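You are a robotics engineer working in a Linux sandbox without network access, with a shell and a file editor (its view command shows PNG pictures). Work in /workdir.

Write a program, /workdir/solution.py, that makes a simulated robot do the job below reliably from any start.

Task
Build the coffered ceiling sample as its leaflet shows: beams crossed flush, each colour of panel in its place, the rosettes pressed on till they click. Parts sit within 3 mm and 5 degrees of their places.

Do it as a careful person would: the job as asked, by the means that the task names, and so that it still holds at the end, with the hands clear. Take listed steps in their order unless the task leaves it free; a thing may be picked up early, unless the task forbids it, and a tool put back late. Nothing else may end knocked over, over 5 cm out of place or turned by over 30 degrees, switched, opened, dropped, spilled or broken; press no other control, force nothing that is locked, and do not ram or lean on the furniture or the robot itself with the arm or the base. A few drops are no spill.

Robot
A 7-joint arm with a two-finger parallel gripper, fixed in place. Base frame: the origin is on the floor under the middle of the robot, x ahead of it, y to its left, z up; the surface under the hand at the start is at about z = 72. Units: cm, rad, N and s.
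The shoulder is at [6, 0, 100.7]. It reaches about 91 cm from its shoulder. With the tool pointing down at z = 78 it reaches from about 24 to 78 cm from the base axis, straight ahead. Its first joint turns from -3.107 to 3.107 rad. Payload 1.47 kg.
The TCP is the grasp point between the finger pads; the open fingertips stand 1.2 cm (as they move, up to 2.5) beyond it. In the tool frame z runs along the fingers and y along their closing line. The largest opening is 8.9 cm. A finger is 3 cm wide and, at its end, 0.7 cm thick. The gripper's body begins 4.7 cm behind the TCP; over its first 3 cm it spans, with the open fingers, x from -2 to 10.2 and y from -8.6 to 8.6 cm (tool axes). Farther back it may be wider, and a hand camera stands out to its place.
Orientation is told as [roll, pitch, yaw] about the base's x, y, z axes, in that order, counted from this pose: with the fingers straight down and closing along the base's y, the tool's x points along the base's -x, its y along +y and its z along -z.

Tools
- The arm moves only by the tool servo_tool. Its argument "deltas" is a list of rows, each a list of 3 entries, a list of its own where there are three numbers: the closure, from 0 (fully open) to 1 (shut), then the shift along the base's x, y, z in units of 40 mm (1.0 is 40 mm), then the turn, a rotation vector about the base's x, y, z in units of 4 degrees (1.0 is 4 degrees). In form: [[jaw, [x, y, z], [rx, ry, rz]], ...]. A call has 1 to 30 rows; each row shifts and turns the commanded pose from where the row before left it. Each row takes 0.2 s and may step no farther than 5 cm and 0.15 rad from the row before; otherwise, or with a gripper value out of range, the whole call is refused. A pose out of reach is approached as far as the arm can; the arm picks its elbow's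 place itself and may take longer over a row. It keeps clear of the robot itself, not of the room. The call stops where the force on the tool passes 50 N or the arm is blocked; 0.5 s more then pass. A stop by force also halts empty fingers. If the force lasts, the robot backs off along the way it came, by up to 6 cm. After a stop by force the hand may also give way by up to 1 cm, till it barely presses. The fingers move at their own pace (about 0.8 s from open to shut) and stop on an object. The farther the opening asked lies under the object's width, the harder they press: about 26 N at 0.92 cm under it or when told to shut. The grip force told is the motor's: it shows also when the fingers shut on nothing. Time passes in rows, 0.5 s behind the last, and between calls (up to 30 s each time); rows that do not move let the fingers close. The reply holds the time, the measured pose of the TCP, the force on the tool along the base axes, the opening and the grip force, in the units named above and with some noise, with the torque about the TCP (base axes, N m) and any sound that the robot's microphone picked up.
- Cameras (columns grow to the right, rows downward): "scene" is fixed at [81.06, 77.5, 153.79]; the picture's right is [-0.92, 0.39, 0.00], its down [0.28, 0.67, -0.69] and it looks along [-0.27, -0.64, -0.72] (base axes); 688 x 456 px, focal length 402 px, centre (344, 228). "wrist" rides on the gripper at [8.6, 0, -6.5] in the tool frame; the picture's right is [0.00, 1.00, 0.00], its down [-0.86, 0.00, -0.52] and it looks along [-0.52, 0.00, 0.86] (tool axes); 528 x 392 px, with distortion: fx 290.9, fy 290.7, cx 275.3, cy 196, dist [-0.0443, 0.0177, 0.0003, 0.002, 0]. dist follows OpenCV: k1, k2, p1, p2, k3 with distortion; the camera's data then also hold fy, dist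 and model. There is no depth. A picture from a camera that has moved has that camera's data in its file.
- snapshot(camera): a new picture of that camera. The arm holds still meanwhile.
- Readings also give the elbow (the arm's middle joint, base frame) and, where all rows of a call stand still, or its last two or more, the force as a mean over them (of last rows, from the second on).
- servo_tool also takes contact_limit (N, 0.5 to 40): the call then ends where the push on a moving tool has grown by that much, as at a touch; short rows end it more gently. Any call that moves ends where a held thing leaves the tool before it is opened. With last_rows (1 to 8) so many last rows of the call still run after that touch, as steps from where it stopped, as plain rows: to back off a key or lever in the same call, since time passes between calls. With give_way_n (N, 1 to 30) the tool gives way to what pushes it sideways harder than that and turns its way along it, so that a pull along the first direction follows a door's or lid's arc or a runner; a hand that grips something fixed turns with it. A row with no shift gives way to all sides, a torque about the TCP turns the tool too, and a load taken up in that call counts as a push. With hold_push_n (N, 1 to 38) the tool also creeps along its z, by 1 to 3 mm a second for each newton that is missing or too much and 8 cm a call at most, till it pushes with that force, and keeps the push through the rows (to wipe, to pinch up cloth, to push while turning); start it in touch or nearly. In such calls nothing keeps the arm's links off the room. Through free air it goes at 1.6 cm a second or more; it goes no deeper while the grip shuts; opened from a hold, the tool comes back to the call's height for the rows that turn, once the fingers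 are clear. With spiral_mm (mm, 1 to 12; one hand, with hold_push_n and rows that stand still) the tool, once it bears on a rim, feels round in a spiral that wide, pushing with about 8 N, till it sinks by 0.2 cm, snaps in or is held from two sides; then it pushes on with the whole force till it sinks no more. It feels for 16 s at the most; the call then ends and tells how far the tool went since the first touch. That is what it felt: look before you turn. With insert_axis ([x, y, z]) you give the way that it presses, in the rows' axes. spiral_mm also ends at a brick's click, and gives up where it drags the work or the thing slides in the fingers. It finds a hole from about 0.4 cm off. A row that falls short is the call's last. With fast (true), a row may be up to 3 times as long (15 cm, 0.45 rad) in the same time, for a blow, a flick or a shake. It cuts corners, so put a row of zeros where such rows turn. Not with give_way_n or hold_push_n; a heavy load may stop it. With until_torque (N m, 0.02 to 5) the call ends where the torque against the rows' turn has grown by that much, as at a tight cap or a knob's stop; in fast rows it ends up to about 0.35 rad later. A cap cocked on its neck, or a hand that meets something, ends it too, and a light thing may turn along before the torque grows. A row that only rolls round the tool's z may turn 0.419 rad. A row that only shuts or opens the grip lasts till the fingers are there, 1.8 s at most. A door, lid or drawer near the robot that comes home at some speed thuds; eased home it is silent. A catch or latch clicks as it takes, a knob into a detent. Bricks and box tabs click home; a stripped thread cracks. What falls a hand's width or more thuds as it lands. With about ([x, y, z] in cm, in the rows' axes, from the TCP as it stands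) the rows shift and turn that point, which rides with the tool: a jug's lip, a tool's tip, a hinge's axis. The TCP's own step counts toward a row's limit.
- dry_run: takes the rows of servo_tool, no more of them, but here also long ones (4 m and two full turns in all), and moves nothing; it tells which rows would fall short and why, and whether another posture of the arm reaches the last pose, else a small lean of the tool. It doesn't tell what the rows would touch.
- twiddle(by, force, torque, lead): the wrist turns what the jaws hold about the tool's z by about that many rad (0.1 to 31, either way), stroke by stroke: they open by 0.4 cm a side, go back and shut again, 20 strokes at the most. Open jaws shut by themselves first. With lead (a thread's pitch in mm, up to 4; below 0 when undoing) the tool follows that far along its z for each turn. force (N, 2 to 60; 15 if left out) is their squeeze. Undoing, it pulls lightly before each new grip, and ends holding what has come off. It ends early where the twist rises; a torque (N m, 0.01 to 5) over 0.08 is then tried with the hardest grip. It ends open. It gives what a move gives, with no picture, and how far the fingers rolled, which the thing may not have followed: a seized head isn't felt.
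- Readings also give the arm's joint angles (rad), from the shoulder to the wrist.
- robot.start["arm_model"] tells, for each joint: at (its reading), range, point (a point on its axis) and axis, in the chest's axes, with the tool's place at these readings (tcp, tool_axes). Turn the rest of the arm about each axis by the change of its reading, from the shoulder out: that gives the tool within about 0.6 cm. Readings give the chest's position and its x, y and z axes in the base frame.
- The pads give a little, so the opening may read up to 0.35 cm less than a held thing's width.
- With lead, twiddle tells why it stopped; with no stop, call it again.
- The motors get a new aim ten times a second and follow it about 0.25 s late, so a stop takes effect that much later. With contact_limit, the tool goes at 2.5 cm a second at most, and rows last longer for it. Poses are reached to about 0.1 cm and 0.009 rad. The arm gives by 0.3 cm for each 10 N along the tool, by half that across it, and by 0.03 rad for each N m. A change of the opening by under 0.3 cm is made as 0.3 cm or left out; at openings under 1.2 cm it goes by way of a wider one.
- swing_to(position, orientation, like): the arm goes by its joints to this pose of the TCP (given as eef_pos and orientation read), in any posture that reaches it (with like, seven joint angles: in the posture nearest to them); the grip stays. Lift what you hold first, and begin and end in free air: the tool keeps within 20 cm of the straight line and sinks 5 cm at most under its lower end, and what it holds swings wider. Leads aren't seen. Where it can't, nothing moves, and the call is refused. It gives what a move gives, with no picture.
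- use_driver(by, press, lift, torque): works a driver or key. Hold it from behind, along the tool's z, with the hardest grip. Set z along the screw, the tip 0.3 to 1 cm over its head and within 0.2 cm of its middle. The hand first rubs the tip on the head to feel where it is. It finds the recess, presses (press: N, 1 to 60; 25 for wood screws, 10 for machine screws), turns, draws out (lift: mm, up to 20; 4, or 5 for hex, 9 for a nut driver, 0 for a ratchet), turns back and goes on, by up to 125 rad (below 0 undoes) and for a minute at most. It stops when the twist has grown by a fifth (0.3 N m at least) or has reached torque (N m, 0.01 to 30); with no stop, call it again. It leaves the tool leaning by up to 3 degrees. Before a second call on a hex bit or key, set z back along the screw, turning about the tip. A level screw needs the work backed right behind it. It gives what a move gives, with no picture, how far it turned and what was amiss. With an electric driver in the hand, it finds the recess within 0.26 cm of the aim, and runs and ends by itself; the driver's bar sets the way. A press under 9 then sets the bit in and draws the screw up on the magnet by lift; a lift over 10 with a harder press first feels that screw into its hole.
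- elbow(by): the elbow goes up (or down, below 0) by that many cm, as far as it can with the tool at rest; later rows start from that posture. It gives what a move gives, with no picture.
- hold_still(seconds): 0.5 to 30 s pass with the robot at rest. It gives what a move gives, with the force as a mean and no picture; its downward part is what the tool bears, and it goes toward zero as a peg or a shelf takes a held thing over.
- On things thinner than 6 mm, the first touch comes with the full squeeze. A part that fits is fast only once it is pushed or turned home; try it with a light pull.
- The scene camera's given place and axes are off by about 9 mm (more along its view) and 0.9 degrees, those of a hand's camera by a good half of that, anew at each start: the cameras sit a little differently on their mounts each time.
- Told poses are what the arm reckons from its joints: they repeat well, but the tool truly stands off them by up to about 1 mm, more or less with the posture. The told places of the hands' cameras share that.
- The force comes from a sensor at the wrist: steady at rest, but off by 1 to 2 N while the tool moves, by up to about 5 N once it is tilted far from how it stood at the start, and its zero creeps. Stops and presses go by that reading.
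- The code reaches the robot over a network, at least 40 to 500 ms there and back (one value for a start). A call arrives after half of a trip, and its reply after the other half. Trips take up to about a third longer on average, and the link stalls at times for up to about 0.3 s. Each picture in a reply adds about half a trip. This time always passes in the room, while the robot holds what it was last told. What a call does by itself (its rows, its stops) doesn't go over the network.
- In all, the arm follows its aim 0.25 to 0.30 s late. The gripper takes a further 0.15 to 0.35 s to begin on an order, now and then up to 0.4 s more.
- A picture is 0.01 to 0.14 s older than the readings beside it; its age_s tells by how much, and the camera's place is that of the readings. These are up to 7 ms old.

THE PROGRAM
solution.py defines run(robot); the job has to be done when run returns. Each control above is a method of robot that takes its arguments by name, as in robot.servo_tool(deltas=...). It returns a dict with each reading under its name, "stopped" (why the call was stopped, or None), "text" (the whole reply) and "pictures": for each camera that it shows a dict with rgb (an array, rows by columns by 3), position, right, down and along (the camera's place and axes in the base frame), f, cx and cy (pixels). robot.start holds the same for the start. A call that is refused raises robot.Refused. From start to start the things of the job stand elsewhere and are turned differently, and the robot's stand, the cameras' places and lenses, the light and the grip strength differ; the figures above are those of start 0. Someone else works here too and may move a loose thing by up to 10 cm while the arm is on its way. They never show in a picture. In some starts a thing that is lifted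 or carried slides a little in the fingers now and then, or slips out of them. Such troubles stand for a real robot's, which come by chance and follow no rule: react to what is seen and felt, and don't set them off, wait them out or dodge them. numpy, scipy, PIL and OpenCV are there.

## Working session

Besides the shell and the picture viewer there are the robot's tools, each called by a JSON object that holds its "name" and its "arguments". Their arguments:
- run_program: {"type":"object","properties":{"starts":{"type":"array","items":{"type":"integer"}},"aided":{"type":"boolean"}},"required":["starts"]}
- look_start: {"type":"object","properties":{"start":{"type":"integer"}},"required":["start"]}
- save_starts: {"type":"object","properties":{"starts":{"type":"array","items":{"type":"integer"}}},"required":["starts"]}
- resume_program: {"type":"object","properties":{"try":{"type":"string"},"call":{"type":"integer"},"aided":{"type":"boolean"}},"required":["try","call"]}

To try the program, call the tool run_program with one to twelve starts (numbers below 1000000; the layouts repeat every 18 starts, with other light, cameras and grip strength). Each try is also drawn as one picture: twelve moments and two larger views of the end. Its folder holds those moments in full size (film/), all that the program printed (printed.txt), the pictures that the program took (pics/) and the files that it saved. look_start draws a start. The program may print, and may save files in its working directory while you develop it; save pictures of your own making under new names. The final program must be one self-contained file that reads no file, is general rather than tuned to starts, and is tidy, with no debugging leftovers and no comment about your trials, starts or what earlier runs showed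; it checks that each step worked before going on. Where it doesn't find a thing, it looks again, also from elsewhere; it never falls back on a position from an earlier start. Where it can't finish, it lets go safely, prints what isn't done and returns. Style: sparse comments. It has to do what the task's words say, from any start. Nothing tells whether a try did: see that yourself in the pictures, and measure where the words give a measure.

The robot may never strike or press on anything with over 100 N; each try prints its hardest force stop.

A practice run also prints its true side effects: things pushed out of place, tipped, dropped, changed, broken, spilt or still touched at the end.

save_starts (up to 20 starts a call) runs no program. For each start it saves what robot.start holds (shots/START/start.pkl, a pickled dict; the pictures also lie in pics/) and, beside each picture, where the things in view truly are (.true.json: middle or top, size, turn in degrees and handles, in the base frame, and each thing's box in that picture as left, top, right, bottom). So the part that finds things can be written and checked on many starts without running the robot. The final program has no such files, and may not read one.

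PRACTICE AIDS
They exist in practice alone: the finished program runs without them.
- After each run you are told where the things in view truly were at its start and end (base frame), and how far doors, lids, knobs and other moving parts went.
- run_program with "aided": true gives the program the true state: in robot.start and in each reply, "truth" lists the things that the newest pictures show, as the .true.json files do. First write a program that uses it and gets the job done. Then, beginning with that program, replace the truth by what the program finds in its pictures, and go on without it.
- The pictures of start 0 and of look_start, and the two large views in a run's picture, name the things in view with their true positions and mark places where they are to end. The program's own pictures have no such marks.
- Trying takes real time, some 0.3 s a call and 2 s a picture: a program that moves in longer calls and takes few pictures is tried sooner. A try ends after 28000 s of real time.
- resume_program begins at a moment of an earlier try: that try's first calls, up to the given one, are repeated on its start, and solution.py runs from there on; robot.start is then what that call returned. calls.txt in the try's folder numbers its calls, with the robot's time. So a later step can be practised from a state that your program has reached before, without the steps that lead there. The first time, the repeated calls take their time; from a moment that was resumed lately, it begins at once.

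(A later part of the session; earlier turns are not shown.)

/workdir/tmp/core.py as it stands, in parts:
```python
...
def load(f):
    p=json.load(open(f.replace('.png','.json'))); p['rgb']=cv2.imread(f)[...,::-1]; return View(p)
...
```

```bash
cd /workdir && cat src/b_view.py
```

```text
# ---------------------------------------------------------------- pictures

TABLE_TINT = np.array([0.118, 0.2])
FREE = np.array([3, 3, 3, 0.5, 0.5, 0.5])
FLAT = np.array([3, 3, 0.05, 0.002, 0.002, 0.5])


def tint_of(rgb):
    """Redness and yellowness, which shading hardly changes."""
    log = np.log(cv2.GaussianBlur(np.float32(rgb), (0, 0), 0.9) + 2)
    return np.stack([log[..., 0] - log[..., 1], log[..., 1] - log[..., 2]], -1)


class View:
    """A wrist picture: where it was taken from, and how well each pixel fits each colour."""

    def __init__(self, picture, mount, cast, hand):
        self.told = from_axes(*(picture[k] for k in ("right", "down", "along", "position")))
        self.pose = self.told @ mount
        self.hand = hand
        self.focal = np.array([picture["f"], picture.get("fy", picture["f"])])
        self.centre = np.array([picture["cx"], picture["cy"]]) - 0.5
        self.dist = np.array(picture.get("dist", np.zeros(5)), float)
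        self.rgb = np.asarray(picture["rgb"])
        self.size = np.array(self.rgb.shape[1::-1])
        self.image = 16 * np.sqrt(cv2.GaussianBlur(np.float32(self.rgb), (0, 0), 0.6) + 40)
        self.cast = cast
        self._masks = {}

    @property
    def eye(self):
        return self.pose[:3, 3]

    def mask(self, colour):
        if not self._masks:
            red, yellow = np.moveaxis(tint_of(self.rgb) - np.float32(self.cast), -1, 0)
            ruddy = red - 0.4 * yellow
            margins = {"brown": np.minimum((ruddy - 0.115) / 0.1, (red - 0.1) / 0.1),
                       "gold": np.minimum((yellow - 0.42) / 0.2, (0.125 - ruddy) / 0.1),
                       "white": (0.115 - np.hypot(red, yellow)) / 0.15,
                       "blue": (-0.2 - red - yellow) / 0.4}
            self._masks = {k: np.clip(m + 0.5, 0, 1) for k, m in margins.items()}
        return self._masks[colour]

    def project(self, points, camera=None):
        camera = self.pose if camera is None else camera
        local = (points - camera[:3, 3]) @ camera[:3, :3]
        x, y = (np.clip(local[..., k] / np.maximum(local[..., 2], 1e-3), -2, 2) for k in (0, 1))
        k1, k2, p1, p2, k3 = self.dist
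        r = x * x + y * y
        scale = 1 + r * (k1 + r * (k2 + r * k3)) + 2 * (p1 * y + p2 * x)
        return np.stack([x * scale + p2 * r, y * scale + p1 * r], -1) * self.focal + self.centre

    def rays(self, pixels):
        flat = cv2.undistortPoints(((pixels - self.centre) / self.focal)[:, None], np.eye(3), self.dist)[:, 0]
        return np.c_[flat, np.ones(len(flat))] @ self.pose[:3, :3].T

    def within(self, pixels, margin=4):
        return ((pixels > margin) & (pixels < self.size - 1 - margin)).all(-1)

    def sees(self, points, things):
        rays = points - self.eye
        return (self.within(self.project(points)) & (first_hit([self.hand], self.eye, rays, 0.12)[0] > 1)
                & (first_hit(things, self.eye, rays, -0.02)[0] > 1))


def pixel_values(image, pixels):
    u, v = np.moveaxis(np.rint(pixels).astype(int), -1, 0)
    return image[np.clip(v, 0, image.shape[0] - 1), np.clip(u, 0, image.shape[1] - 1)]


class Outline:
    """The edge points of a thing that a view should show."""

    def __init__(self, view, thing, others):
        self.view, self.colour = view, thing.colour
        point, along, n1, n2 = np.moveaxis(thing.shape.edges, 1, 0)
        to_eye = unit(apply(inv(thing.pose), view.eye) - point)
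        front1, front2 = dot(n1, to_eye) > 0, dot(n2, to_eye) > 0
        keep = np.flatnonzero((front1 != front2) | (front1 & thing.shape.sharp))
        keep = keep[view.sees(apply(thing.pose, point[keep]), [thing] + others)]
        out = unit(np.cross(along, to_eye))[keep]
        self.out = out * np.where(dot(out, (n1 + n2)[keep]) < 0, -1, 1)[:, None]
        self.point, self.along = point[keep], along[keep]
        beside = apply(thing.pose, self.point + 0.08 * self.out) - view.eye
        self.rim = (front1 != front2)[keep] & (first_hit([thing] + others, view.eye, beside)[1] != thing.colour)

    def match(self, where, reach, by_colour):
        """Points, their picture normals, the edge pixel found for each, and how clear that is."""
        view = self.view
        use = self.rim if by_colour else np.ones(len(self.point), bool)
        point = self.point[use]
        if not len(point):
            return point, np.zeros((0, 2)), np.zeros((0, 2)), np.zeros(0)
        pixel = view.project(apply(where, point))
        along, out = (view.project(apply(where, point + 0.01 * d[use])) - pixel for d in (self.along, self.out))
        normal = unit(along[:, ::-1] * (1, -1))
        normal *= np.where(dot(normal, out) < 0, -1, 1)[:, None]
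        steps = np.arange(-reach - 1, reach + 1.01, 0.5)
        grid = np.float32(pixel[:, None] + normal[:, None] * steps[:, None])
        image = view.mask(self.colour) if by_colour else view.image
        profile = cv2.remap(image, grid[..., 0], grid[..., 1], cv2.INTER_CUBIC, borderMode=cv2.BORDER_REPLICATE)
        change = profile[:, :-2] - profile[:, 2:]
        slope = (change - 0.06) / 0.15 if by_colour else (norm(change, axis=2) - 1.5) / 5
        left, mid, right = slope[:, :-2], slope[:, 1:-1], slope[:, 2:]
        peaks = mid * ((mid >= left) & (mid >= right))
        best = np.arange(len(point)), (peaks * np.exp(-0.7 * (steps[2:-2] / reach) ** 2)).argmax(1)
        curve = np.minimum(left[best] - 2 * mid[best] + right[best], -1e-6)
        offset = steps[2:-2][best[1]] + np.clip(0.25 * (left[best] - right[best]) / curve, -0.5, 0.5)
        return point, normal, pixel + normal * offset[:, None], np.clip(peaks[best], 0, 1)


def refine(thing, views, others, slack, axes=np.eye(3), reach=6, prior=None):
    """Fits the thing to the pictures; slack is how far it may shift and turn in the given axes."""
    where = thing.pose
    prior = where if prior is None else prior
    stiff = np.kron(np.eye(2), axes.T) / slack[:, None]
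    stages = [(True, (reach, reach)), (True, (reach / 2, 3))] if reach > 3 else []
    for by_colour, reaches in stages + [(False, (min(reach, 2.5), 2, 1.5, 1.5))]:
        outlines = [Outline(view, thing.at(where), others) for view in views]
        for span in reaches:
            matches = [(o.view, *o.match(where, span, by_colour)) for o in outlines]
            for scale in (span / 2, span / 4):
                rows, misses = [stiff], [-stiff @ np.concatenate(between(prior, where))]
                for view, point, normal, found, clear in matches:
                    P = apply(where, point)
                    pixel = view.project(P)
                    miss = dot(found - pixel, normal)
                    rate = dot(view.project(P + 0.01 * np.eye(3)[:, None]) - pixel, normal).T / 0.01
                    weight = np.sqrt(clear / (1 + (miss / scale) ** 2) * 25 / max(len(P), 100)) / 0.3
                    rows.append(np.c_[rate, np.cross(P - where[:3, 3], rate)] * weight[:, None])
                    misses.append(miss * weight)
                step = np.linalg.lstsq(np.vstack(rows), np.concatenate(misses), rcond=None)[0]
                where = moved(where, step[:3], step[3:])
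    return thing.at(where)


def colour_share(thing, view, others):
    """How much of the thing the view should show, and how much of that has the thing's colour."""
    points = apply(thing.pose, thing.shape.core[:200])
    seen = view.sees(points, others)
    if not seen.any():
        return 0.0, 0.0
    return seen.mean(), (pixel_values(view.mask(thing.colour), view.project(points[seen])) > 0.4).mean()


def agreement(thing, views, others):
    """From 0 to 1: how well the pictures bear out the thing's edges and colour."""
    edges, shares = [np.zeros(4)], []
    for view in views:
        point, _, found, clear = Outline(view, thing, others).match(thing.pose, 3, False)
        points = apply(thing.pose, point)
        allowed = 0.7 + 0.025 * view.focal[0] / norm(points - view.eye, axis=1)
        edges.append(np.sqrt(clear) * np.exp(-0.5 * (norm(found - view.project(points), axis=1) / allowed) ** 2))
        shares.append(colour_share(thing, view, others))
    seen, right = np.transpose(shares)
    return np.concatenate(edges).mean() * (seen @ right) / max(seen.sum(), 1e-6)


class Evidence:
    """Where the pictures show a colour that the known things don't account for."""

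    def __init__(self, views, colour, known):
        self.maps = []
        for view in views:
            shown = view.mask(colour)[::2, ::2]
            v, u = np.indices(shown.shape)
            rays = view.rays(2.0 * np.c_[u.ravel(), v.ravel()])
            depth = np.where(first_hit([view.hand], view.eye, rays, 0.25)[0] < np.inf, 0, np.inf)
            self.maps.append((view, rays, np.where(depth.reshape(shown.shape), 2.5 * shown - 1.5, 0), depth.reshape(shown.shape)))
        self.colour = colour
        for thing in known:
            self.explain(thing)

    def explain(self, thing):
        for view, rays, score, depth in self.maps:
            np.minimum(depth, first_hit([thing], view.eye, rays)[0].reshape(depth.shape), out=depth)
            if thing.colour == self.colour:
                same = first_hit([thing], view.eye, rays, 0.25)[0].reshape(depth.shape) < np.inf
                score[same] = np.minimum(score[same], 0.1)

    def score(self, points):
        total = count = 0
        for view, _, score, depth in self.maps:
            pixel = view.project(points)
            seen = view.within(pixel, 0) & ((points - view.eye) @ view.pose[:3, 2] < pixel_values(depth, pixel / 2))
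            total = total + seen * pixel_values(score, pixel / 2)
            count = count + seen
        return total / (count + 0.5)

    def seeds(self, low, high, rng):
        """Points between two heights that show the colour from all sides, the best first."""
        points = []
        for view, rays, score, _ in self.maps:
            solid = np.flatnonzero(cv2.erode(np.uint8(score > 0.4), np.ones((2, 2))).ravel() & (rays[:, 2] < -0.2))
            picked = rays[rng.choice(solid, min(6000, 8 * len(solid)))]
            points.append(view.eye + picked * ((rng.uniform(low, high, len(picked)) - view.eye[2]) / picked[:, 2])[:, None])
        points = np.vstack(points)
        score = self.score(points)
        return points[np.argsort(-score)[:(score > 0.45).sum()]]

    def search(self, shape, poses, flat, rng, keep=8):
        """Improves the best of these poses by random steps; flat ones stay level."""
        core = shape.core[:70]
        size = norm(shape.high - shape.low) / 2

        def rate(T):
            return self.score(core @ np.swapaxes(T[..., :3, :3], -1, -2) + T[..., None, :3, 3]).mean(-1)

        poses = poses[np.argsort(-rate(poses))[:keep]]
        for spread in np.geomspace(0.25 + size / 10, 0.1, 6 if flat else 10):
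            steps = rng.normal(size=(len(poses), 30, 6)) * spread * ((1, 1, 0, 0, 0, 1) if flat else 1)
            steps[:, 0] = 0
            trial = np.repeat(poses[:, None], 30, 1)
            turns = Rotation.from_rotvec(steps[..., 3:].reshape(-1, 3) / size).as_matrix()
            trial[..., :3, :3] = turns.reshape(-1, 30, 3, 3) @ trial[..., :3, :3]
            trial[..., :3, 3] += steps[..., :3]
            rates = rate(trial)
            poses = trial[np.arange(len(poses)), rates.argmax(1)]
        order = np.argsort(-rates.max(1))
        return poses[order], rates.max(1)[order]


def find_fixture(shape, views, known, base, rng):
    """Finds a large white thing that stands level with its origin at this height."""
    evidence = Evidence(views, "white", known)
    seeds = evidence.seeds(base, base + shape.high[2], rng)
    seeds = seeds[norm(seeds[:, :2], axis=1) < 85]
    if not len(seeds):
        return None, 0.0
    poses = []
    for seed, point in zip(rng.choice(seeds, 6000), rng.choice(shape.core, 6000)):
        T = pose(turn=Z * rng.uniform(-np.pi, np.pi))
        poses.append(moved(T, [*(seed - apply(T, point))[:2], base]))
    poses, _ = evidence.search(shape, np.array(poses), True, rng, keep=30)
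    slack = FLAT * (1, 1, 4, 1, 1, 1)
    fits = [refine(Thing(shape, "white", T), views, known, slack, reach=20) for T in poses[:12]]
    scores = [agreement(f, views, known) for f in fits]
    return fits[np.argmax(scores)], max(scores)


def calibrate(frame, views):
    """Finds how the camera sits on its mount, and the frame's pose, from views of the frame."""
    def unpack(x):
        return pose(x[:3], x[3:6]), moved(frame.pose, x[6:9], x[9] * Z)

    def misses(x):
        mount, where = unpack(x)
        return np.concatenate([dot(view.project(apply(where, point), view.told @ mount) - found, normal) * clear
                               for view, point, normal, found, clear in matches] + [x[:3], 60 * x[3:6]])

    x = np.zeros(10)
    for reach in (24, 16, 8, 4, 2.5, 2, 2):
        mount, where = unpack(x)
        matches = []
        for view in views:
            view.pose = view.told @ mount
            outline = Outline(view, frame.at(where), [])
            match = outline.match(where, reach, reach > 3)
            matches.append((view, *(m if reach > 3 else m[outline.rim] for m in match)))
        x = least_squares(misses, x, loss="soft_l1", f_scale=reach / 8).x
    mount, where = unpack(x)
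    for view in views:
        view.pose = view.told @ mount
    return mount, frame.at(where)


def level(T):
    """Whether one of the pose's axes stands upright."""
    return np.abs(T[2, :3]).max() > np.cos(4 * DEG)


def variants(shape, T, flat):
    """Poses that fill nearly the same space as T."""
    if shape is BEAM:
        return [T @ pose(turn=X * a * DEG) for a in range(0, 360, 180 if flat else 45)]
    if shape is ROSETTE and not flat:
        turns = [0 * X, np.pi * X] + [a * s * np.pi / 2 for a in (X, Y) for s in (1, -1)]
        return [T @ pose(shape.middle, turn) @ pose(-shape.middle) for turn in turns]
    return [T]


def fit_at_seed(shape, colour, seed, evidence, views, known, table, flat, rng):
    count = 300 if flat else 2500
    if flat:
        turns = Rotation.from_rotvec(np.outer(rng.uniform(-np.pi, np.pi, count), Z))
    else:
        turns = Rotation.from_quat(rng.normal(size=(count, 4)))
    poses = np.tile(np.eye(4), (count, 1, 1))
    poses[:, :3, :3] = turns.as_matrix()
    poses[:, :3, 3] = seed - turns.apply(rng.choice(shape.core, count))
    if flat:
        poses[:, 2, 3] = table - shape.low[2]
    poses, rates = evidence.search(shape, poses, flat, rng, keep=8 if flat else 16)
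    if rates[0] < 0.15:
        return Thing(shape, colour, poses[0]), 0.0
    views = sorted(views, key=lambda v: -colour_share(Thing(shape, colour, poses[0]), v, known)[0] / norm(v.eye - seed))[:4]
    fits = [refine(Thing(shape, colour, V), views, known, FLAT if flat else FREE)
            for T in poses[:2 if flat or shape is not PANEL else 12] for V in variants(shape, T, flat)]
    scores = [agreement(f, views, known) * (evidence.score(apply(f.pose, shape.core[:200])).mean() > 0.15) for f in fits]
    return fits[np.argmax(scores)], max(scores)


def find_parts(shape, colour, wanted, views, known, table, flat, rng):
    """Finds parts of one kind that aren't known yet, lying flat on the table or anyhow."""
    evidence = Evidence(views, colour, known)
    seeds = evidence.seeds(table + 0.2, table + ((2.8 if shape is BEAM else 1.0) if flat else 9), rng)
    seeds = seeds[norm(seeds[:, :2], axis=1) < 98]
    found = []
    for _ in range(wanted + 6):
        if len(found) == wanted or not len(seeds):
            break
        part, score = fit_at_seed(shape, colour, seeds[0], evidence, views, known + found, table, flat, rng)
        DEBUG("   seed", colour, flat, seeds[0], len(seeds), round(score, 2))
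        seeds = seeds[norm(seeds - seeds[0], axis=1) > 1.5]
        if score > 0.55:
            found.append(part)
            evidence.explain(part)
            seeds = seeds[evidence.score(seeds) > 0.45]
        seeds = seeds[part.distance(seeds) > (0.5 if score > 0.55 else 1.5)]
    return found
```

```bash
cd /workdir && cat tmp/off.py; echo ------; cat tmp/head.py; echo ------; cat tmp/t1.py; echo ------; cat tmp/t2.py; echo -----; cat tmp/t3.py; echo ----; cat solution.py | tail -40; echo ----; cat tmp/m5.py; cat tmp/mont.py
```

```text
import sys,json,glob,time,pickle,os
for f in sorted(glob.glob('/workdir/src/[a-m]_*.py')): exec(compile(open(f).read(),f,'exec'))
from mont import mont
np.set_printoptions(precision=3,suppress=True,linewidth=170)
NCAM=from_axes((0,1,0),(-.8562,0,-.5167),(-.5167,0,.8562),(8.615,0,-6.468))
def pic(f):
    p=json.load(open(f.replace('.png','.json'))); p['rgb']=cv2.imread(f)[...,::-1]; return p
def mk(p,mount,cast,w=8.9):
    v=View(p,mount,cast,None); v.hand=Thing(hand_shapes(w)[2],'hand',v.told@inv(NCAM)); return v
def overlay(v,things,sc=2,crop=None):
    im=cv2.resize(v.rgb[...,::-1].copy(),None,fx=sc,fy=sc,interpolation=cv2.INTER_CUBIC)
    for t in things:
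        o=Outline(v,t,[k for k in things if k is not t])
        for u,r in zip(v.project(apply(t.pose,o.point)),o.rim):
            x,y=((u+.5)*sc-1).round().astype(int); im[y:y+2,x:x+2]=(0,255,0) if r else (255,0,255)
    if crop is not None:
        c=np.clip(v.project(things[0].middle),crop,v.size-crop); x,y=((c-crop)*sc).astype(int); im=im[y:y+int(2*crop*sc),x:x+int(2*crop*sc)]
    return im
DEBUG=lambda *a: None
------
import numpy as np, pickle, time
from scipy.spatial.transform import Rotation as Rot
np.set_printoptions(precision=3,suppress=True)
R0=np.diag([-1.,1,-1])
def Rof(r): return Rot.from_euler('xyz',r['orientation']).as_matrix()@R0
def tool(yaw,tilt=0,az=None):
    az=yaw if az is None else az
    return Rot.from_rotvec(-np.radians(tilt)*np.array([-np.sin(np.radians(az)),np.cos(np.radians(az)),0])).as_matrix()@Rot.from_euler('z',180+yaw,degrees=True).as_matrix()@R0
def run(robot):
    st={'r':robot.start,'jaw':0}; shots=[]
    def sync(): st['p']=np.array(st['r']['eef_pos']); st['R']=Rof(st['r'])
    def show(tag,r):
        st['r']=r
        extra=[l for l in r['text'].split('\n') if l.split(':')[0] not in ('time_s','eef_pos','orientation','wrist_force','ft_torque','gripper_width','grip_force','joint angles','elbow','chest position','chest axes',"joints allow a turn about the tool's z of")]
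        if tag or extra: print(tag,r['eef_pos'],r['orientation'],r['wrist_force'],r['gripper_width'],r['grip_force'],[e.replace("the force on the tool changed by as much as was asked; the commanded pose now lies on the row's line, as far along as the tool got",'touch') for e in extra])
        return r
    def move(p,R=None,step=4,tag='',still=0,**k):
        R=st['R'] if R is None else R
        d=np.array(p)-st['p']; w=Rot.from_matrix(R@st['R'].T).as_rotvec()
        n=int(max(1,np.ceil(np.linalg.norm(d)/step),np.ceil(np.linalg.norm(w)/.14)))
        r=show(tag,robot.servo_tool(deltas=[[st['jaw'],list(d/n/4),list(np.degrees(w)/n/4)]]*n+[[st['jaw'],[0,0,0],[0,0,0]]]*still,**k))
        st['p']=np.array(p,float); st['R']=R
        if r['stopped']: st['p'][2]=r['eef_pos'][2]
        if 'hold_push_n' in k: sync()
        return r
    def rel(d,**k): return move(st['p']+d,**k)
    def grip(w,tag=''): st['jaw']=float(np.clip(1-w/8.9,0,1)); return rel([0,0,0],tag=tag)
    def fine(p,R):
        move(p,R,still=1)
        for i in range(6):
            e=np.array(p)-st['r']['eef_pos']; w=Rot.from_matrix(R@Rof(st['r']).T).as_rotvec()
            if np.hypot(*e[:2])<.035 and abs(w[2])<.003: break
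            move(st['p']+e*.8,Rot.from_rotvec(w*.7).as_matrix()@st['R'],still=1)
        print('fine',i,e,w)
    def snap(c='wrist'):
        r=robot.snapshot(camera=c); r['reading']=st['r']; shots.append(r); pickle.dump(shots,open('shots.pkl','wb')); return r
    def swing(p,R,like,tag=''):
        show(tag,robot.swing_to(position=list(p),orientation=list(Rot.from_matrix(R@R0).as_euler('xyz')),like=list(like))); st['p']=np.array(p,float); st['R']=R
    sync()
------
from off import *
out=[];res={}
for s in [0,1,3,4,7,8,10,11,12,15,16,17]:
    ps=[pic(f) for f in sorted(glob.glob(f'../runs/006_start{s}/pics/*wrist.png'))[1:]]
    t0=time.time(); rng=np.random.default_rng(0)
    cast=np.median(np.concatenate([tint_of(p['rgb'])[:200].reshape(-1,2) for p in ps[:5]]),0)-TABLE_TINT
    vs=[mk(p,np.eye(4),cast) for p in ps]
    fr,sc=find_fixture(FRAME,vs[:5],[],74,rng); t1=time.time()
    M,fr=calibrate(fr,vs[1:10]); t2=time.time()
    for v in vs: v.pose=v.told@M
    lf,sc2=find_fixture(LEAFLET,vs[:10],[fr],fr.pose[2,3]-2,rng)
    print(s,round(sc,2),np.r_[between(np.eye(4),M)],np.r_[between(np.eye(4),fr.pose)][[0,1,2,5]],round(agreement(fr,vs[1:10],[]),2),'leaf',np.r_[between(np.eye(4),lf.pose)][[0,1,2,5]],round(sc2,2),np.diff([t0,t1,t2,time.time()]).round(1))
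    res[s]=(M,cast,fr.pose,lf.pose)
    if s in(1,7,10):
        v=vs[11]; out+=[overlay(vs[1],[fr,lf],1),(np.dstack([vs[3].mask(c) for c in('blue','white','gold')])*255).astype('u1'),(np.dstack([v.mask(c) for c in('brown','white','gold')])*255).astype('u1')]
pickle.dump(res,open('cal.pkl','wb')); mont(out,'a.png',3)
------
from off import *
import off
cal=pickle.load(open('cal.pkl','rb')); allp={}
for s,(M,cast,F,L) in cal.items():
    log=[]; off.DEBUG=lambda *a: log.append(float(a[-1]))
    vs=[mk(pic(f),M,cast) for f in sorted(glob.glob(f'../runs/006_start{s}/pics/*wrist.png'))[1:]]
    known=[Thing(FRAME,'white',F),Thing(BOARD,'wood',F),Thing(LEAFLET,'white',L)]; rng=np.random.default_rng(0); t0=time.time()
    for sh,c,n in[(BEAM,'brown',4),(PANEL,'gold',1),(PANEL,'blue',4),(PANEL,'white',4),(ROSETTE,'gold',4)]:
        known+=find_parts(sh,c,n,vs[:5],known,F[2,3]-2,True,rng)
    print(s,len(known)-3,log,[int(k.pose[2,2].round()) for k in known if k.shape is BEAM],round(time.time()-t0))
    allp[s]=[({BEAM:'B',PANEL:'P',ROSETTE:'R'}[k.shape],k.colour,k.pose) for k in known[3:]]
pickle.dump(allp,open('parts.pkl','wb'))
-----
from off import *
import core
cal=pickle.load(open('cal.pkl','rb')); allp=pickle.load(open('parts.pkl','rb'))
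data=[];items=[];ims=[]
for s,(M,cast,F,L) in cal.items():
    vs=[mk(pic(f),M,cast) for f in sorted(glob.glob(f'../runs/006_start{s}/pics/*wrist.png'))[1:]]
    th=[Thing({'B':BEAM,'P':PANEL,'R':ROSETTE}[k],c,T) for k,c,T in allp[s]]
    for t in th:
        oth=[k for k in th if k is not t]
        if t.shape is ROSETTE:
            t=refine(t,[vs[0],vs[11],vs[12]],oth,FLAT)
            for v in vs[11:13]:
                o=Outline(v,t,oth); p,n,q,c=o.match(t.pose,3,False)
                if not len(p): continue
                P=apply(t.pose,p); r=unit(v.rays(q)); Q=v.eye+r*dot(P-v.eye,r)[:,None]
                data+=list(np.c_[np.degrees(np.arcsin(o.out[:,2])),dot(apply(inv(t.pose),Q),o.out)][o.rim&(c>.5)])
                if len(p)>60 and s in(0,1,7,11): ims.append(overlay(v,[t],4,32))
        if t.shape is PANEL and colour_share(t,vs[10],oth)[0]>.9: items.append((t,[vs[10],vs[3],vs[4]]))
data=np.array(data)
for a in range(-60,70,10):
    m=abs(data[:,0]-a)<5
    if m.sum()>5: print(a,m.sum(),np.percentile(data[m,1],[25,50,75]))
mont(ims[:12],'a.png',6)
def panel(d):
    w,t,ro,ri,h,kt=d
    return *core.sample(core.square(w,0)+core.square(w,t)+core.square(ro,h)+core.square(ri,h),10),[((-w,-w,0),(w,w,t)),((-.9,-.9,0),(.9,.9,3.6))]+core.ring(ri,ro,0,h)
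for d0 in([3.5,.5,3.1,2.6,.8,0],[3.5,.65,3.1,2.7,.9,0],[3.5,.4,3.1,2.7,.65,0]):
  x=np.array(d0); poses=[t.pose for t,_ in items]
  for it in range(4):
    A=[];b=[]
    P,D,bx=panel(x)
    for j,(t,vv) in enumerate(items):
        rows=[];rs=[];T=poses[j]
        for v in vv[:1]:
            uv=v.project(apply(T,P)); tt=v.project(apply(T,P+.01*D))-uv; n=unit(tt[:,::-1]*(1,-1))
            i=np.flatnonzero(v.sees(apply(T,P),[])&~core.hits(apply(inv(T),v.eye),P,bx)); s,g=core.search(v.image,uv[i],n[i],2)
            J=[dot(v.project(apply(T,panel(x+.01*e)[0][i]))-uv[i],n[i])/.01 for e in np.eye(6)[:5]]+[dot(v.project(apply(moved(T,.01*e[:3],.01*e[3:]),P[i]))-uv[i],n[i])/.01 for e in np.eye(6)[[0,1,5]]]
            w=np.sqrt((g>4)/(1+(s/.6)**2)); rows.append(np.array(J).T*w[:,None]); rs.append(s*w)
        J=np.vstack(rows);r=np.concatenate(rs); K=J[:,5:]; Pj=np.eye(len(r))-K@np.linalg.pinv(K); A.append(Pj@J[:,:5]); b.append(Pj@r)
        d=np.linalg.pinv(K)@r; poses[j]=moved(T,(d[0],d[1],0),d[2]*Z)
    x[:5]+=np.linalg.lstsq(np.vstack(A),np.concatenate(b),rcond=None)[0]
  print(x,np.std(np.concatenate(b)),len(items))
----
    def show(tag,r):
        st['r']=r
        extra=[l for l in r['text'].split('\n') if l.split(':')[0] not in ('time_s','eef_pos','orientation','wrist_force','ft_torque','gripper_width','grip_force','joint angles','elbow','chest position','chest axes',"joints allow a turn about the tool's z of")]
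        if tag or extra: print(tag,r['eef_pos'],r['orientation'],r['wrist_force'],r['gripper_width'],r['grip_force'],[e.replace("the force on the tool changed by as much as was asked; the commanded pose now lies on the row's line, as far along as the tool got",'touch') for e in extra])
        return r
    def move(p,R=None,step=4,tag='',still=0,**k):
        R=st['R'] if R is None else R
        d=np.array(p)-st['p']; w=Rot.from_matrix(R@st['R'].T).as_rotvec()
        n=int(max(1,np.ceil(np.linalg.norm(d)/step),np.ceil(np.linalg.norm(w)/.14)))
        r=show(tag,robot.servo_tool(deltas=[[st['jaw'],list(d/n/4),list(np.degrees(w)/n/4)]]*n+[[st['jaw'],[0,0,0],[0,0,0]]]*still,**k))
        st['p']=np.array(p,float); st['R']=R
        if r['stopped']: st['p'][2]=r['eef_pos'][2]
        if 'hold_push_n' in k: sync()
        return r
    def rel(d,**k): return move(st['p']+d,**k)
    def grip(w,tag=''): st['jaw']=float(np.clip(1-w/8.9,0,1)); return rel([0,0,0],tag=tag)
    def fine(p,R):
        move(p,R,still=1)
        for i in range(6):
            e=np.array(p)-st['r']['eef_pos']; w=Rot.from_matrix(R@Rof(st['r']).T).as_rotvec()
            if np.hypot(*e[:2])<.035 and abs(w[2])<.003: break
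            move(st['p']+e*.8,Rot.from_rotvec(w*.7).as_matrix()@st['R'],still=1)
        print('fine',i,e,w)
    def snap(c='wrist'):
        r=robot.snapshot(camera=c); r['reading']=st['r']; pass; return r
    def swing(p,R,like,tag=''):
        show(tag,robot.swing_to(position=list(p),orientation=list(Rot.from_matrix(R@R0).as_euler('xyz')),like=list(like))); st['p']=np.array(p,float); st['R']=R
    sync()
    p=st['p'].copy(); p[2]=max(p[2],108); move(p)
    swing([48,0,110],tool(0),[0,0,0,1.7,0,1.5,0])
    for y in (42,22,2,-18,-38):
        move([54,y,104],tool(y/3,28),still=1); snap()
    move([58,-1,97],tool(-85),still=1); snap()
    move([58,2,88],tool(-45,10),still=1); snap()
    move([60,5,92],tool(0,5),still=1); snap()
    move([58,8,88],tool(45,10),still=1); snap()
    move([58,11,97],tool(85),still=1); snap()
    move([58,-25,82],tool(0,10),still=1); snap()
    move([58,33,82],tool(0,10),still=1); snap()
    move([60,42,84],tool(20,25),still=1); snap()
----
from core import *
from mont import mont
shots=pickle.load(open('../runs/005_start2/shots.pkl','rb'))
m=pickle.load(open('../shots/2/start.pkl','rb'))['arm_model']
T=np.eye(4); pts=[];ax=[]
for q,p,a in zip(m['at'],m['point'],m['axis']):
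    pts.append(apply(T,p)); ax.append(T[:3,:3]@a); T=T@pose(p)@pose(w=-q*np.array(a))@pose(-np.array(p))
SP=[(1,(6,7.5,2),5.5),(1,(6,6,10),5),(1,(6,1,17),5),(2,(7,0,23),4.8),(2,(11.25,1,29.3),5.2),(3,(11.25,-7,29.3),5),(3,(6,-7,36),4.5),(3,(3.5,-2,44),4.8),(4,(3.5,0,50),4.3),(4,(3.5,4,57),4.3),(4,(3.5,7,63.5),4.5),(5,(3.5,0,63.5),5),(5,(-4.1,0,64),4.5),(5,(-4.1,0,70),4.2)]
def show(v,q):
    Ts=[];T=pose((0,0,100.7))
    for i in range(7): T=T@pose(pts[i])@pose(w=q[i]*ax[i])@pose(-pts[i]); Ts.append(T)
    im=cv2.resize(v.rgb[...,::-1].copy(),None,fx=1.6,fy=1.6)
    for k,c,r in SP:
        P=apply(Ts[k],c); cv2.circle(im,tuple((v.project(P)*1.6).astype(int)),int(1.6*r*v.f[0]/((P-v.T[:3,3])@v.T[:3,2])),(0,0,255),1)
    return im
sc=[s for s in shots if 'scene' in s['pictures']]
v=View(sc[4]['pictures']['scene']); v.T=v.told@pose((-.33,.96,.12),(-.002,-.002,-.005))
out=[show(v,sc[4]['reading']['joint angles'])[:580,560:960]]
for s,x0 in((16,430),(4,480),(10,20)):
    d=pickle.load(open(f'../shots/{s}/start.pkl','rb')); out.append(show(View(d['pictures']['scene']),d['joint angles'])[:580,x0:x0+440])
mont(out,'a.png',4)
import cv2,numpy as np,sys
def mont(ims,out,cols=2,sc=1):
    ims=[cv2.imread(i) if isinstance(i,str) else i for i in ims]
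    h=max(i.shape[0] for i in ims);w=max(i.shape[1] for i in ims)
    ims=[cv2.copyMakeBorder(i,0,h-i.shape[0],0,w-i.shape[1],0) for i in ims]
    while len(ims)%cols: ims.append(ims[0]*0)
    m=np.vstack([np.hstack(ims[i:i+cols]) for i in range(0,len(ims),cols)])
    cv2.imwrite(out,cv2.resize(m,None,fx=sc,fy=sc,interpolation=cv2.INTER_CUBIC if sc>=1 else cv2.INTER_AREA))
if __name__=='__main__':
    mont(sys.argv[4:],sys.argv[1],int(sys.argv[2]),float(sys.argv[3]))
```

View /workdir/start0/pics/000_scene.png

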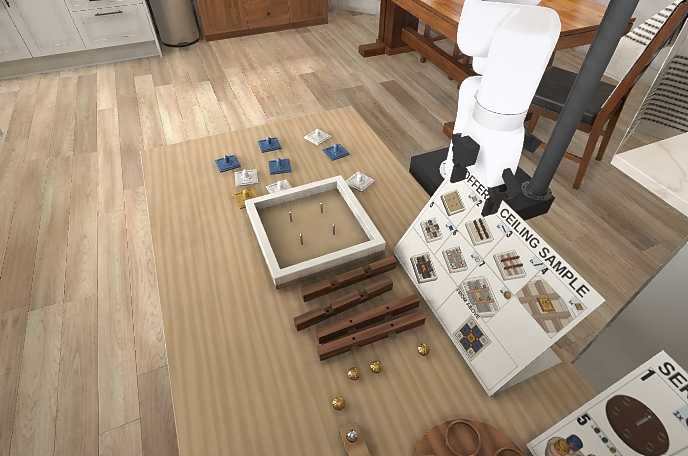

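```bash
cd /workdir/tmp && sed -i 's/if len(p)>60 and s in/if len(p)>20 and s in/' t3.py && python3 t3.py 2>&1 | tail -5; ls ../runs/006_start0/pics | head -40; python3 mont.py b.png 3 1 $(ls ../runs/006_start0/pics/*wrist.png | sed -n '2p;3p;9p;12p;13p;14p'); python3 -c "
import json;d=json.load(open('../shots/2/pics/000_scene.true.json'));print(json.dumps(d)[:1800])"
```

```text
40 119 [1.517 1.541 1.568]
50 30 [1.524 1.549 1.576]
[3.561 0.318 3.15  2.645 0.623 0.   ] 0.2929942208918888 35
[3.553 0.341 3.149 2.645 0.633 0.   ] 0.29699770500399364 35
[3.556 0.334 3.148 2.646 0.632 0.   ] 0.29191132109086604 35
000_scene.json
000_scene.png
000_wrist.json
000_wrist.png
005_wrist.json
005_wrist.png
007_wrist.json
007_wrist.png
009_wrist.json
009_wrist.png
012_wrist.json
012_wrist.png
014_wrist.json
014_wrist.png
017_wrist.json
017_wrist.png
019_wrist.json
019_wrist.png
022_wrist.json
022_wrist.png
024_wrist.json
024_wrist.png
027_wrist.json
027_wrist.png
029_wrist.json
029_wrist.png
032_wrist.json
032_wrist.png
034_wrist.json
034_wrist.png
{"time_s": 0.0, "things": [{"name": "ceiling beam", "centre": [60.0, 25.0, 73.5], "size": [25.4, 2.0, 3.0], "yaw": 173.0, "tilt": 0, "foot_top_z": [72.0, 75.0], "box": [335, 252, 421, 320]}, {"name": "ceiling beam", "centre": [59.5, 30.8, 73.5], "size": [25.4, 2.0, 3.0], "yaw": -178.0, "tilt": 0, "foot_top_z": [72.0, 75.0], "box": [359, 260, 435, 342]}, {"name": "ceiling beam", "centre": [57.5, 36.8, 73.5], "size": [25.4, 2.0, 3.0], "yaw": 177.0, "tilt": 180, "foot_top_z": [72.0, 75.0], "box": [381, 273, 462, 351]}, {"name": "ceiling beam", "centre": [63.6, 43.0, 73.5], "size": [25.4, 2.0, 3.0], "yaw": -179.0, "tilt": 180, "foot_top_z": [72.0, 75.0], "box": [386, 304, 465, 394]}, {"name": "coffer panel", "centre": [71.4, -16.7, 73.8], "size":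 [7.0, 7.0, 3.6], "yaw": 83.0, "tilt": 0, "foot_top_z": [72.0, 75.6], "box": [220, 200, 255, 230]}, {"name": "coffer panel", "centre": [70.9, -26.8, 73.8], "size": [7.0, 7.0, 3.6], "yaw": 95.0, "tilt": 0, "foot_top_z": [72.0, 75.6], "box": [199, 179, 235, 207]}, {"name": "coffer panel", "centre": [72.5, -38.3, 73.8], "size": [7.0, 7.0, 3.6], "yaw": 100.0, "tilt": 0, "foot_top_z": [72.0, 75.6], "box": [172, 161, 207, 187]}, {"name": "coffer panel", "centre": [61.8, -16.8, 73.8], "size": [7.0, 7.0, 3.6], "yaw": 90.0, "tilt": 0, "foot_top_z": [72.0, 75.6], "box": [247, 181, 283, 210]}, {"name": "coffer panel", "centre": [57.8, -26.4, 73.8], "size": [7.0, 7.0, 3.6], "yaw": 80.0, "tilt": 0, "foot_top_z": [72.0, 75.6], "box": [239, 157, 271, 182]}, {"name": "coffer panel", "centre": [57.4, -38.9, 73.8], "size": [7.0, 7.0, 3.6], "yaw": 96.0, "tilt": 0, "foot_top_z": [72.0, 75.6], "box": [214, 135, 247, 159]}, {"name": "coffer panel", "centre": [37.4, -13.1, 73.8], "size": [7.0, 7.0, 3.6], "yaw": 90.0, "tilt": 0, "foot_top_z": [72.0, 75.6],
```

View /workdir/tmp/b.png

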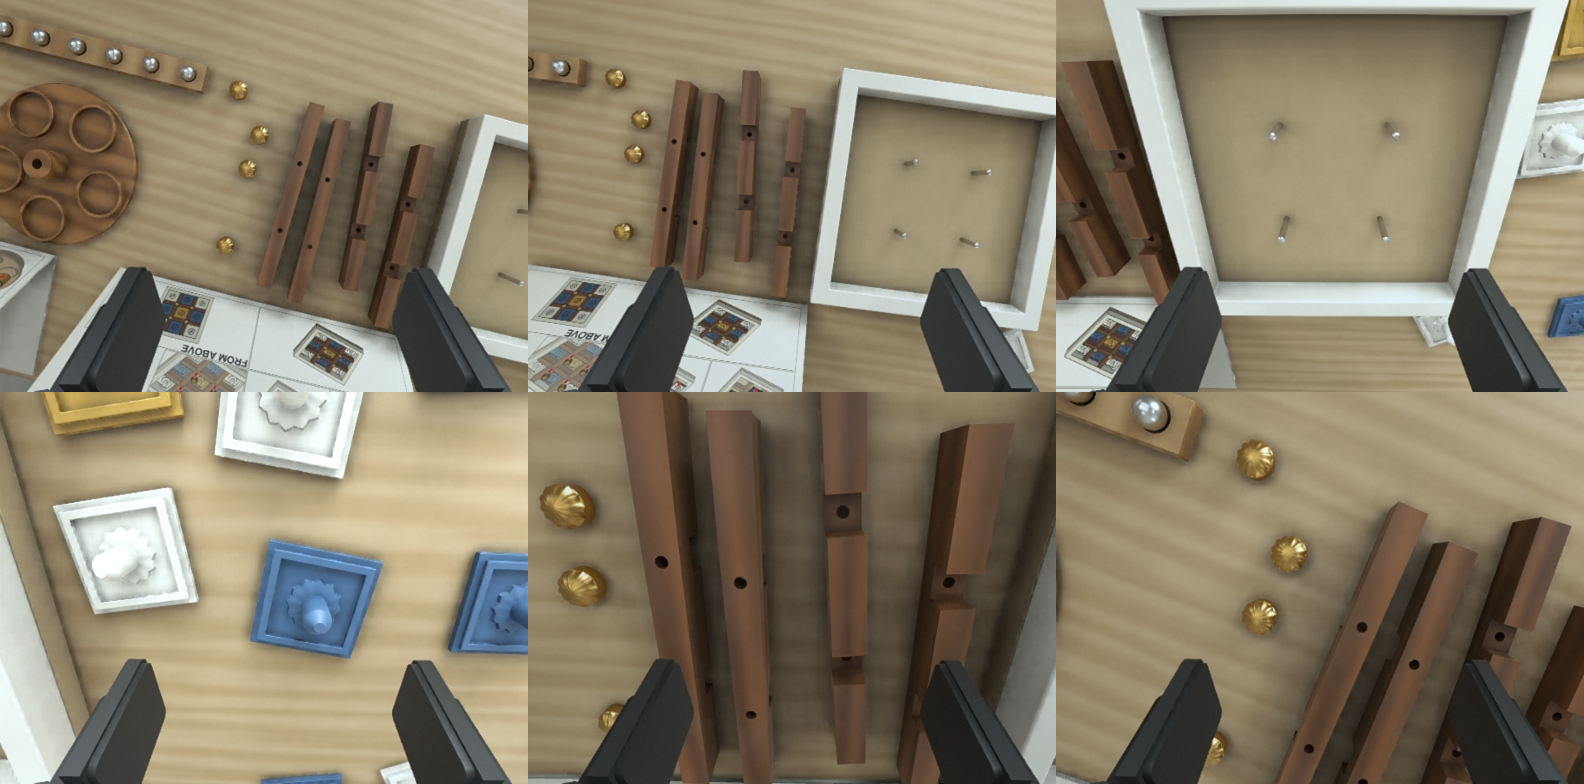

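```bash
cd /workdir && python3 - <<'E'
import pickle,numpy as np
np.set_printoptions(precision=3,suppress=True,linewidth=170)
for s in range(18):
    d=pickle.load(open(f'shots/{s}/start.pkl','rb'))
    print(s,d['chest position'],d['eef_pos'],d['orientation'],d['joint angles'])
print(d.keys()); print(d['arm_model'])
sh=pickle.load(open('runs/005_start2/shots.pkl','rb'))
for s in sh[::2]: print(s['reading']['eef_pos'],s['reading']['orientation'],s['reading']['joint angles'])
print(sh[-1]['reading'].keys())
E
cat runs/003_start2/printed.txt | cut -c1-220 | head -30
```

```text
0 [-0.0, 0.01, 100.69] [37.33, 38.18, 107.03] [0.0, 0.001, 0.0] [0.866, 0.051, 0.017, 1.684, 0.0, 1.405, -2.258]
1 [-0.0, -0.01, 100.69] [36.39, -23.81, 97.55] [0.0, -0.002, 0.0] [-0.764, -0.284, 0.091, 2.309, 0.03, 1.115, 2.45]
2 [0.0, 0.0, 100.7] [36.71, 11.67, 107.54] [0.0, -0.002, 0.002] [1.283, -0.693, -0.637, 2.189, -0.391, 1.543, -2.367]
3 [0.01, -0.01, 100.69] [47.83, 23.83, 98.89] [0.0, -0.002, 0.002] [0.393, 0.024, 0.126, 1.95, -0.003, 1.166, -2.623]
4 [0.01, -0.01, 100.7] [45.83, -6.66, 104.97] [0.0, 0.0, 0.002] [-1.679, -0.817, 1.054, 2.016, 0.686, 1.6, 2.365]
5 [-0.0, 0.01, 100.7] [44.77, 7.69, 104.06] [0.0, 0.0, 0.0] [1.532, -0.684, -1.005, 2.086, -0.565, 1.484, -2.44]
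6 [-0.01, 0.01, 100.7] [39.65, -31.44, 98.54] [-0.002, -0.002, 0.0] [-0.752, -0.042, 0.0, 2.035, 0.0, 1.147, 2.391]
7 [-0.01, -0.01, 100.72] [25.86, -25.45, 103.09] [0.0, 0.0, 0.0] [-0.915, -0.536, 0.003, 2.351, 0.002, 1.325, 2.231]
8 [0.01, -0.0, 100.69] [44.66, 15.23, 103.82] [0.0, 0.0, 0.002] [1.677, -0.532, -1.051, 2.039, -0.463, 1.405, -2.368]
9 [0.01, 0.01, 100.7] [39.19, 15.21, 103.61] [-0.003, -0.002, 0.0] [1.295, -0.529, -0.689, 2.21, -0.337, 1.368, -2.395]
10 [-0.01, -0.01, 100.71] [33.34, -25.32, 100.26] [-0.002, 0.0, 0.003] [-1.058, -0.365, 0.274, 2.288, 0.101, 1.208, 2.302]
11 [-0.01, -0.0, 100.69] [47.63, 24.15, 100.88] [0.0, 0.0, 0.002] [0.449, 0.016, 0.077, 1.902, -0.002, 1.225, -2.616]
12 [-0.01, -0.01, 100.7] [44.92, 11.08, 97.95] [0.0, 0.0, 0.004] [1.646, -0.663, -1.131, 2.203, -0.614, 1.314, -2.354]
13 [-0.01, 0.01, 100.69] [40.24, 22.87, 107.12] [0.0, 0.0, 0.002] [0.864, -0.237, -0.241, 1.983, -0.056, 1.388, -2.503]
14 [0.0, 0.01, 100.69] [39.7, -23.78, 106.39] [0.0, 0.0, 0.002] [-0.686, -0.227, 0.063, 2.002, 0.014, 1.367, 2.512]
15 [0.0, -0.0, 100.71] [42.05, 32.92, 102.32] [0.0, 0.0, 0.0] [0.712, 0.033, 0.028, 1.841, -0.002, 1.269, -2.402]
16 [0.0, 0.01, 100.69] [47.41, -19.67, 102.88] [-0.002, -0.002, 0.001] [-0.475, -0.07, 0.031, 1.941, 0.002, 1.269, 2.695]
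17 [-0.01, 0.0, 100.7] [45.5, -8.66, 106.54] [0.0, 0.0, 0.0] [-1.707, -0.768, 1.038, 1.976, 0.642, 1.611, 2.349]
dict_keys(['stopped', 'text', 'time_s', 'eef_pos', 'orientation', 'wrist_force', 'ft_torque', 'gripper_width', 'grip_force', 'joint angles', 'elbow', 'chest position', 'chest axes', 'pictures', 'arm_model'])
{'at': [-1.70658, -0.7676, 1.03847, 1.97589, 0.64176, 1.61076, 2.34956], 'range': [[-3.05433, 3.05433], [-2.02458, 2.05949], [-3.05433, 3.05433], [-0.05236, 3.15905], [-3.05433, 3.05433], [-1.65806, 3.10669], [-3.05433, 3.05433]], 'point': [[6.0, 0.0, 0.0], [6.0, 0.0, 0.0], [8.75, 20.16, 21.08], [12.98, 17.65, 22.93], [40.15, -3.27, 30.52], [40.15, -3.27, 30.52], [45.49, -8.68, 20.82]], 'axis': [[0.0, 0.0, 1.0], [0.9908, -0.1354, 0.0], [0.094, 0.688, 0.7196], [0.5869, 0.5455, -0.5983], [0.702, -0.711, 0.0403], [0.7116, 0.7026, -0.0003], [0.0001, -0.0005, -1.0]], 'slides': [False, False, False, False, False, False, False], 'tcp': [45.49, -8.69, 5.84], 'tool_axes': [[-1.0, -0.0003, -0.0001], [-0.0003, 1.0, -0.0005], [0.0001, -0.0005, -1.0]]}
[57.99, 30.01, 112.04] [0.0, -0.003, 2.061] [0.408, 0.583, 0.229, 0.798, -0.124, 1.772, 1.656]
[65.97, 32.88, 124.9] [-1.042, 0.325, 2.295] [0.218, 0.098, 0.295, 1.681, 0.04, 0.295, 1.122]
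[59.98, 24.97, 82.18] [-0.209, 0.04, 1.85] [0.752, 0.496, -0.323, 1.911, 0.134, 0.562, 1.662]
[53.49, 5.17, 81.59] [0.0, 0.0, 1.573] [0.464, 0.269, -0.361, 2.199, 0.148, 0.695, 1.571]
[53.88, 5.03, 85.58] [-0.007, 0.049, 1.59] [0.508, 0.199, -0.396, 2.159, 0.037, 0.798, 1.646]
[59.43, 30.93, 82.72] [0.002, -0.002, -3.1] [0.51, 0.646, 0.021, 1.543, -0.016, 0.956, 0.492]
[63.17, 4.89, 78.75] [-0.014, 0.049, 1.576] [0.41, 0.599, -0.351, 1.801, 0.209, 0.773, 1.534]
[57.53, 36.88, 82.24] [0.005, 0.002, 3.095] [0.602, 0.709, 0.028, 1.454, -0.028, 0.983, 0.686]
[58.04, 0.49, 81.47] [-0.004, -0.002, 3.142] [0.08, 0.375, -0.075, 2.023, 0.045, 0.749, -0.023]
[58.04, 0.47, 82.91] [0.004, 0.0, -3.142] [0.086, 0.346, -0.079, 2.018, 0.033, 0.78, -0.014]
[63.01, 43.09, 83.0] [-0.005, 0.349, -3.127] [0.833, 0.815, -0.192, 1.361, -0.124, 0.705, 0.787]
[57.62, 9.28, 80.5] [0.011, 0.367, -3.117] [0.403, 0.298, -0.216, 2.349, -0.087, 0.141, 0.269]
[61.93, -16.97, 81.13] [-0.007, 0.005, 3.137] [-0.089, 0.574, -0.241, 1.733, 0.183, 0.853, -0.41]
[61.76, -16.65, 81.23] [0.0, 0.0, -3.142] [-0.084, 0.567, -0.239, 1.742, 0.169, 0.855, -0.4]
[58.19, 5.46, 82.0] [-0.007, 0.012, 3.141] [0.25, 0.37, -0.154, 2.018, 0.091, 0.747, 0.038]
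[58.21, 48.2, 81.85] [-0.019, 0.23, -2.63] [0.714, 0.834, 0.056, 1.319, -0.112, 0.764, 0.305]
[58.29, 48.16, 76.92] [-0.019, 0.232, -2.632] [0.717, 0.916, 0.049, 1.323, -0.119, 0.675, 0.314]
dict_keys(['stopped', 'text', 'time_s', 'eef_pos', 'orientation', 'wrist_force', 'ft_torque', 'gripper_width', 'grip_force', 'joint angles', 'elbow', "joints allow a turn about the tool's z of", 'chest position', 'chest axes', 'hardest press of base, trunk or arm so far', 'truth', 'pictures'])
[{'name': 'ceiling beam', 'centre': [60.0, 25.0, 73.5], 'size': [25.4, 2.0, 3.0], 'yaw': 173.0, 'tilt': 0, 'foot_top_z': [72.0, 75.0]}, {'name': 'ceiling beam', 'centre': [59.5, 30.8, 73.5], 'size': [25.4, 2.0, 3.0], 'ya
{'stopped': None, 'text': 'time_s: 3.6\neef_pos: [48.0, -0.04, 107.98]\norientation: [0.002, 0.0, 3.142]\nwrist_force: [-0.1, 0.2, -0.1]\nft_torque: [-0.03, -0.02, 0.0]\ngripper_width: 8.88\ngrip_force: 0.1\njoint angles
snap 0.61 None
{'stopped': None, 'text': 'taken', 'taken': ''}
move [62, 4, 100] 5 [61.95, 4.02, 100.13] [0.0, 0.0, -3.14] [0.038, 0.291, 0.04, 1.571, -0.012, 1.278, 0.079] None [] 6.8 1.27
{'stopped': None, 'text': "time_s: 6.8\neef_pos: [61.95, 4.02, 100.13]\norientation: [0.0, 0.0, -3.14]\nwrist_force: [0.0, 0.1, -0.1]\nft_torque: [-0.03, -0.01, 0.0]\ngripper_width: 8.88\ngrip_force: 0.0\njoint angles: [
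snap 0.6 None
move [58, 10, 98] 10 [58.06, 10.08, 97.85] [-0.003, -0.002, -1.743] [-0.005, 0.201, 0.216, 1.763, -0.047, 1.185, -1.173] None [] 11.0 1.54
snap 0.6 None
move [58, -2, 98] 20 [58.07, -1.9, 98.1] [0.002, -0.002, 1.737] [0.035, 0.164, -0.079, 1.801, 0.014, 1.18, 1.358] None [] 16.4 2.23
snap 0.64 None
move [53, 4, 95] 11 [52.91, 3.98, 95.0] [0.0, 0.531, -3.14] [0.175, -0.25, -0.096, 2.574, -0.211, 0.291, 0.258] None [] 20.0 1.41
snap 0.58 None
move [53, 4, 84] 3 [53.01, 4.02, 83.99] [0.002, 0.524, -3.138] [0.108, 0.079, -0.169, 2.573, -0.925, -0.052, 0.876] None [] 22.3 0.82
snap 0.65 None
move [58, 4, 82] 4 [58.07, 3.99, 82.01] [0.0, -0.005, -3.141] [-0.14, 0.379, 0.229, 2.007, -0.12, 0.773, 0.159] None [] 24.6 0.82
snap 0.53 None
move [57, 30, 90] 7 [57.03, 29.97, 89.99] [0.0, 0.44, 3.138] [0.377, 0.279, 0.209, 2.018, -0.583, 0.546, 1.03] None [] 27.4 0.97
snap 0.61 None
move [59.5, 30.8, 80] 4 [59.52, 30.96, 80.05] [-0.002, -0.003, -3.138] [0.274, 0.716, 0.318, 1.55, -0.255, 0.922, 0.67] None [] 30.4 1.1
snap 0.56 None
move [58, 37, 90] 4 [58.1, 35.96, 88.42] [0.0, -0.367, -3.14] [0.454, 1.19, 0.342, 0.421, -0.106, 1.855, 0.62] None [] 32.9 0.96
snap 0.85 None
move [58, 25, 100] 4 [58.03, 24.94, 100.12] [-0.002, -0.436, 2.784] [0.175, 0.749, 0.3, 0.892, 0.105, 1.836, 0.799] None [] 35.3 0.79
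snap 0.6 None
move [55, -25, 100] 13 [54.98, -25.01, 99.85] [0.012, 0.435, -3.133] [-0.41, 0.0, -0.12, 2.087, 0.326, 0.698, -0.75] None [] 39.3 1.48
snap 0.61 None
move [57.8, -26.4, 80] 6 [57.78, -26.31, 79.96] [0.0, 0.002, 3.14] [-0.34, 0.574, -0.148, 1.759, 0.112, 0.813, -0.541] None [] 42.1 0.96
snap 0.52 None
move [61.8, -16.8, 80] 3 [61.79, -16.92, 79.94] [0.0, 0.004, 3.14] [-0.192, 0.579, -0.119, 1.749, 0.089, 0.815, -0.351] None [] 44.9 0.96
```

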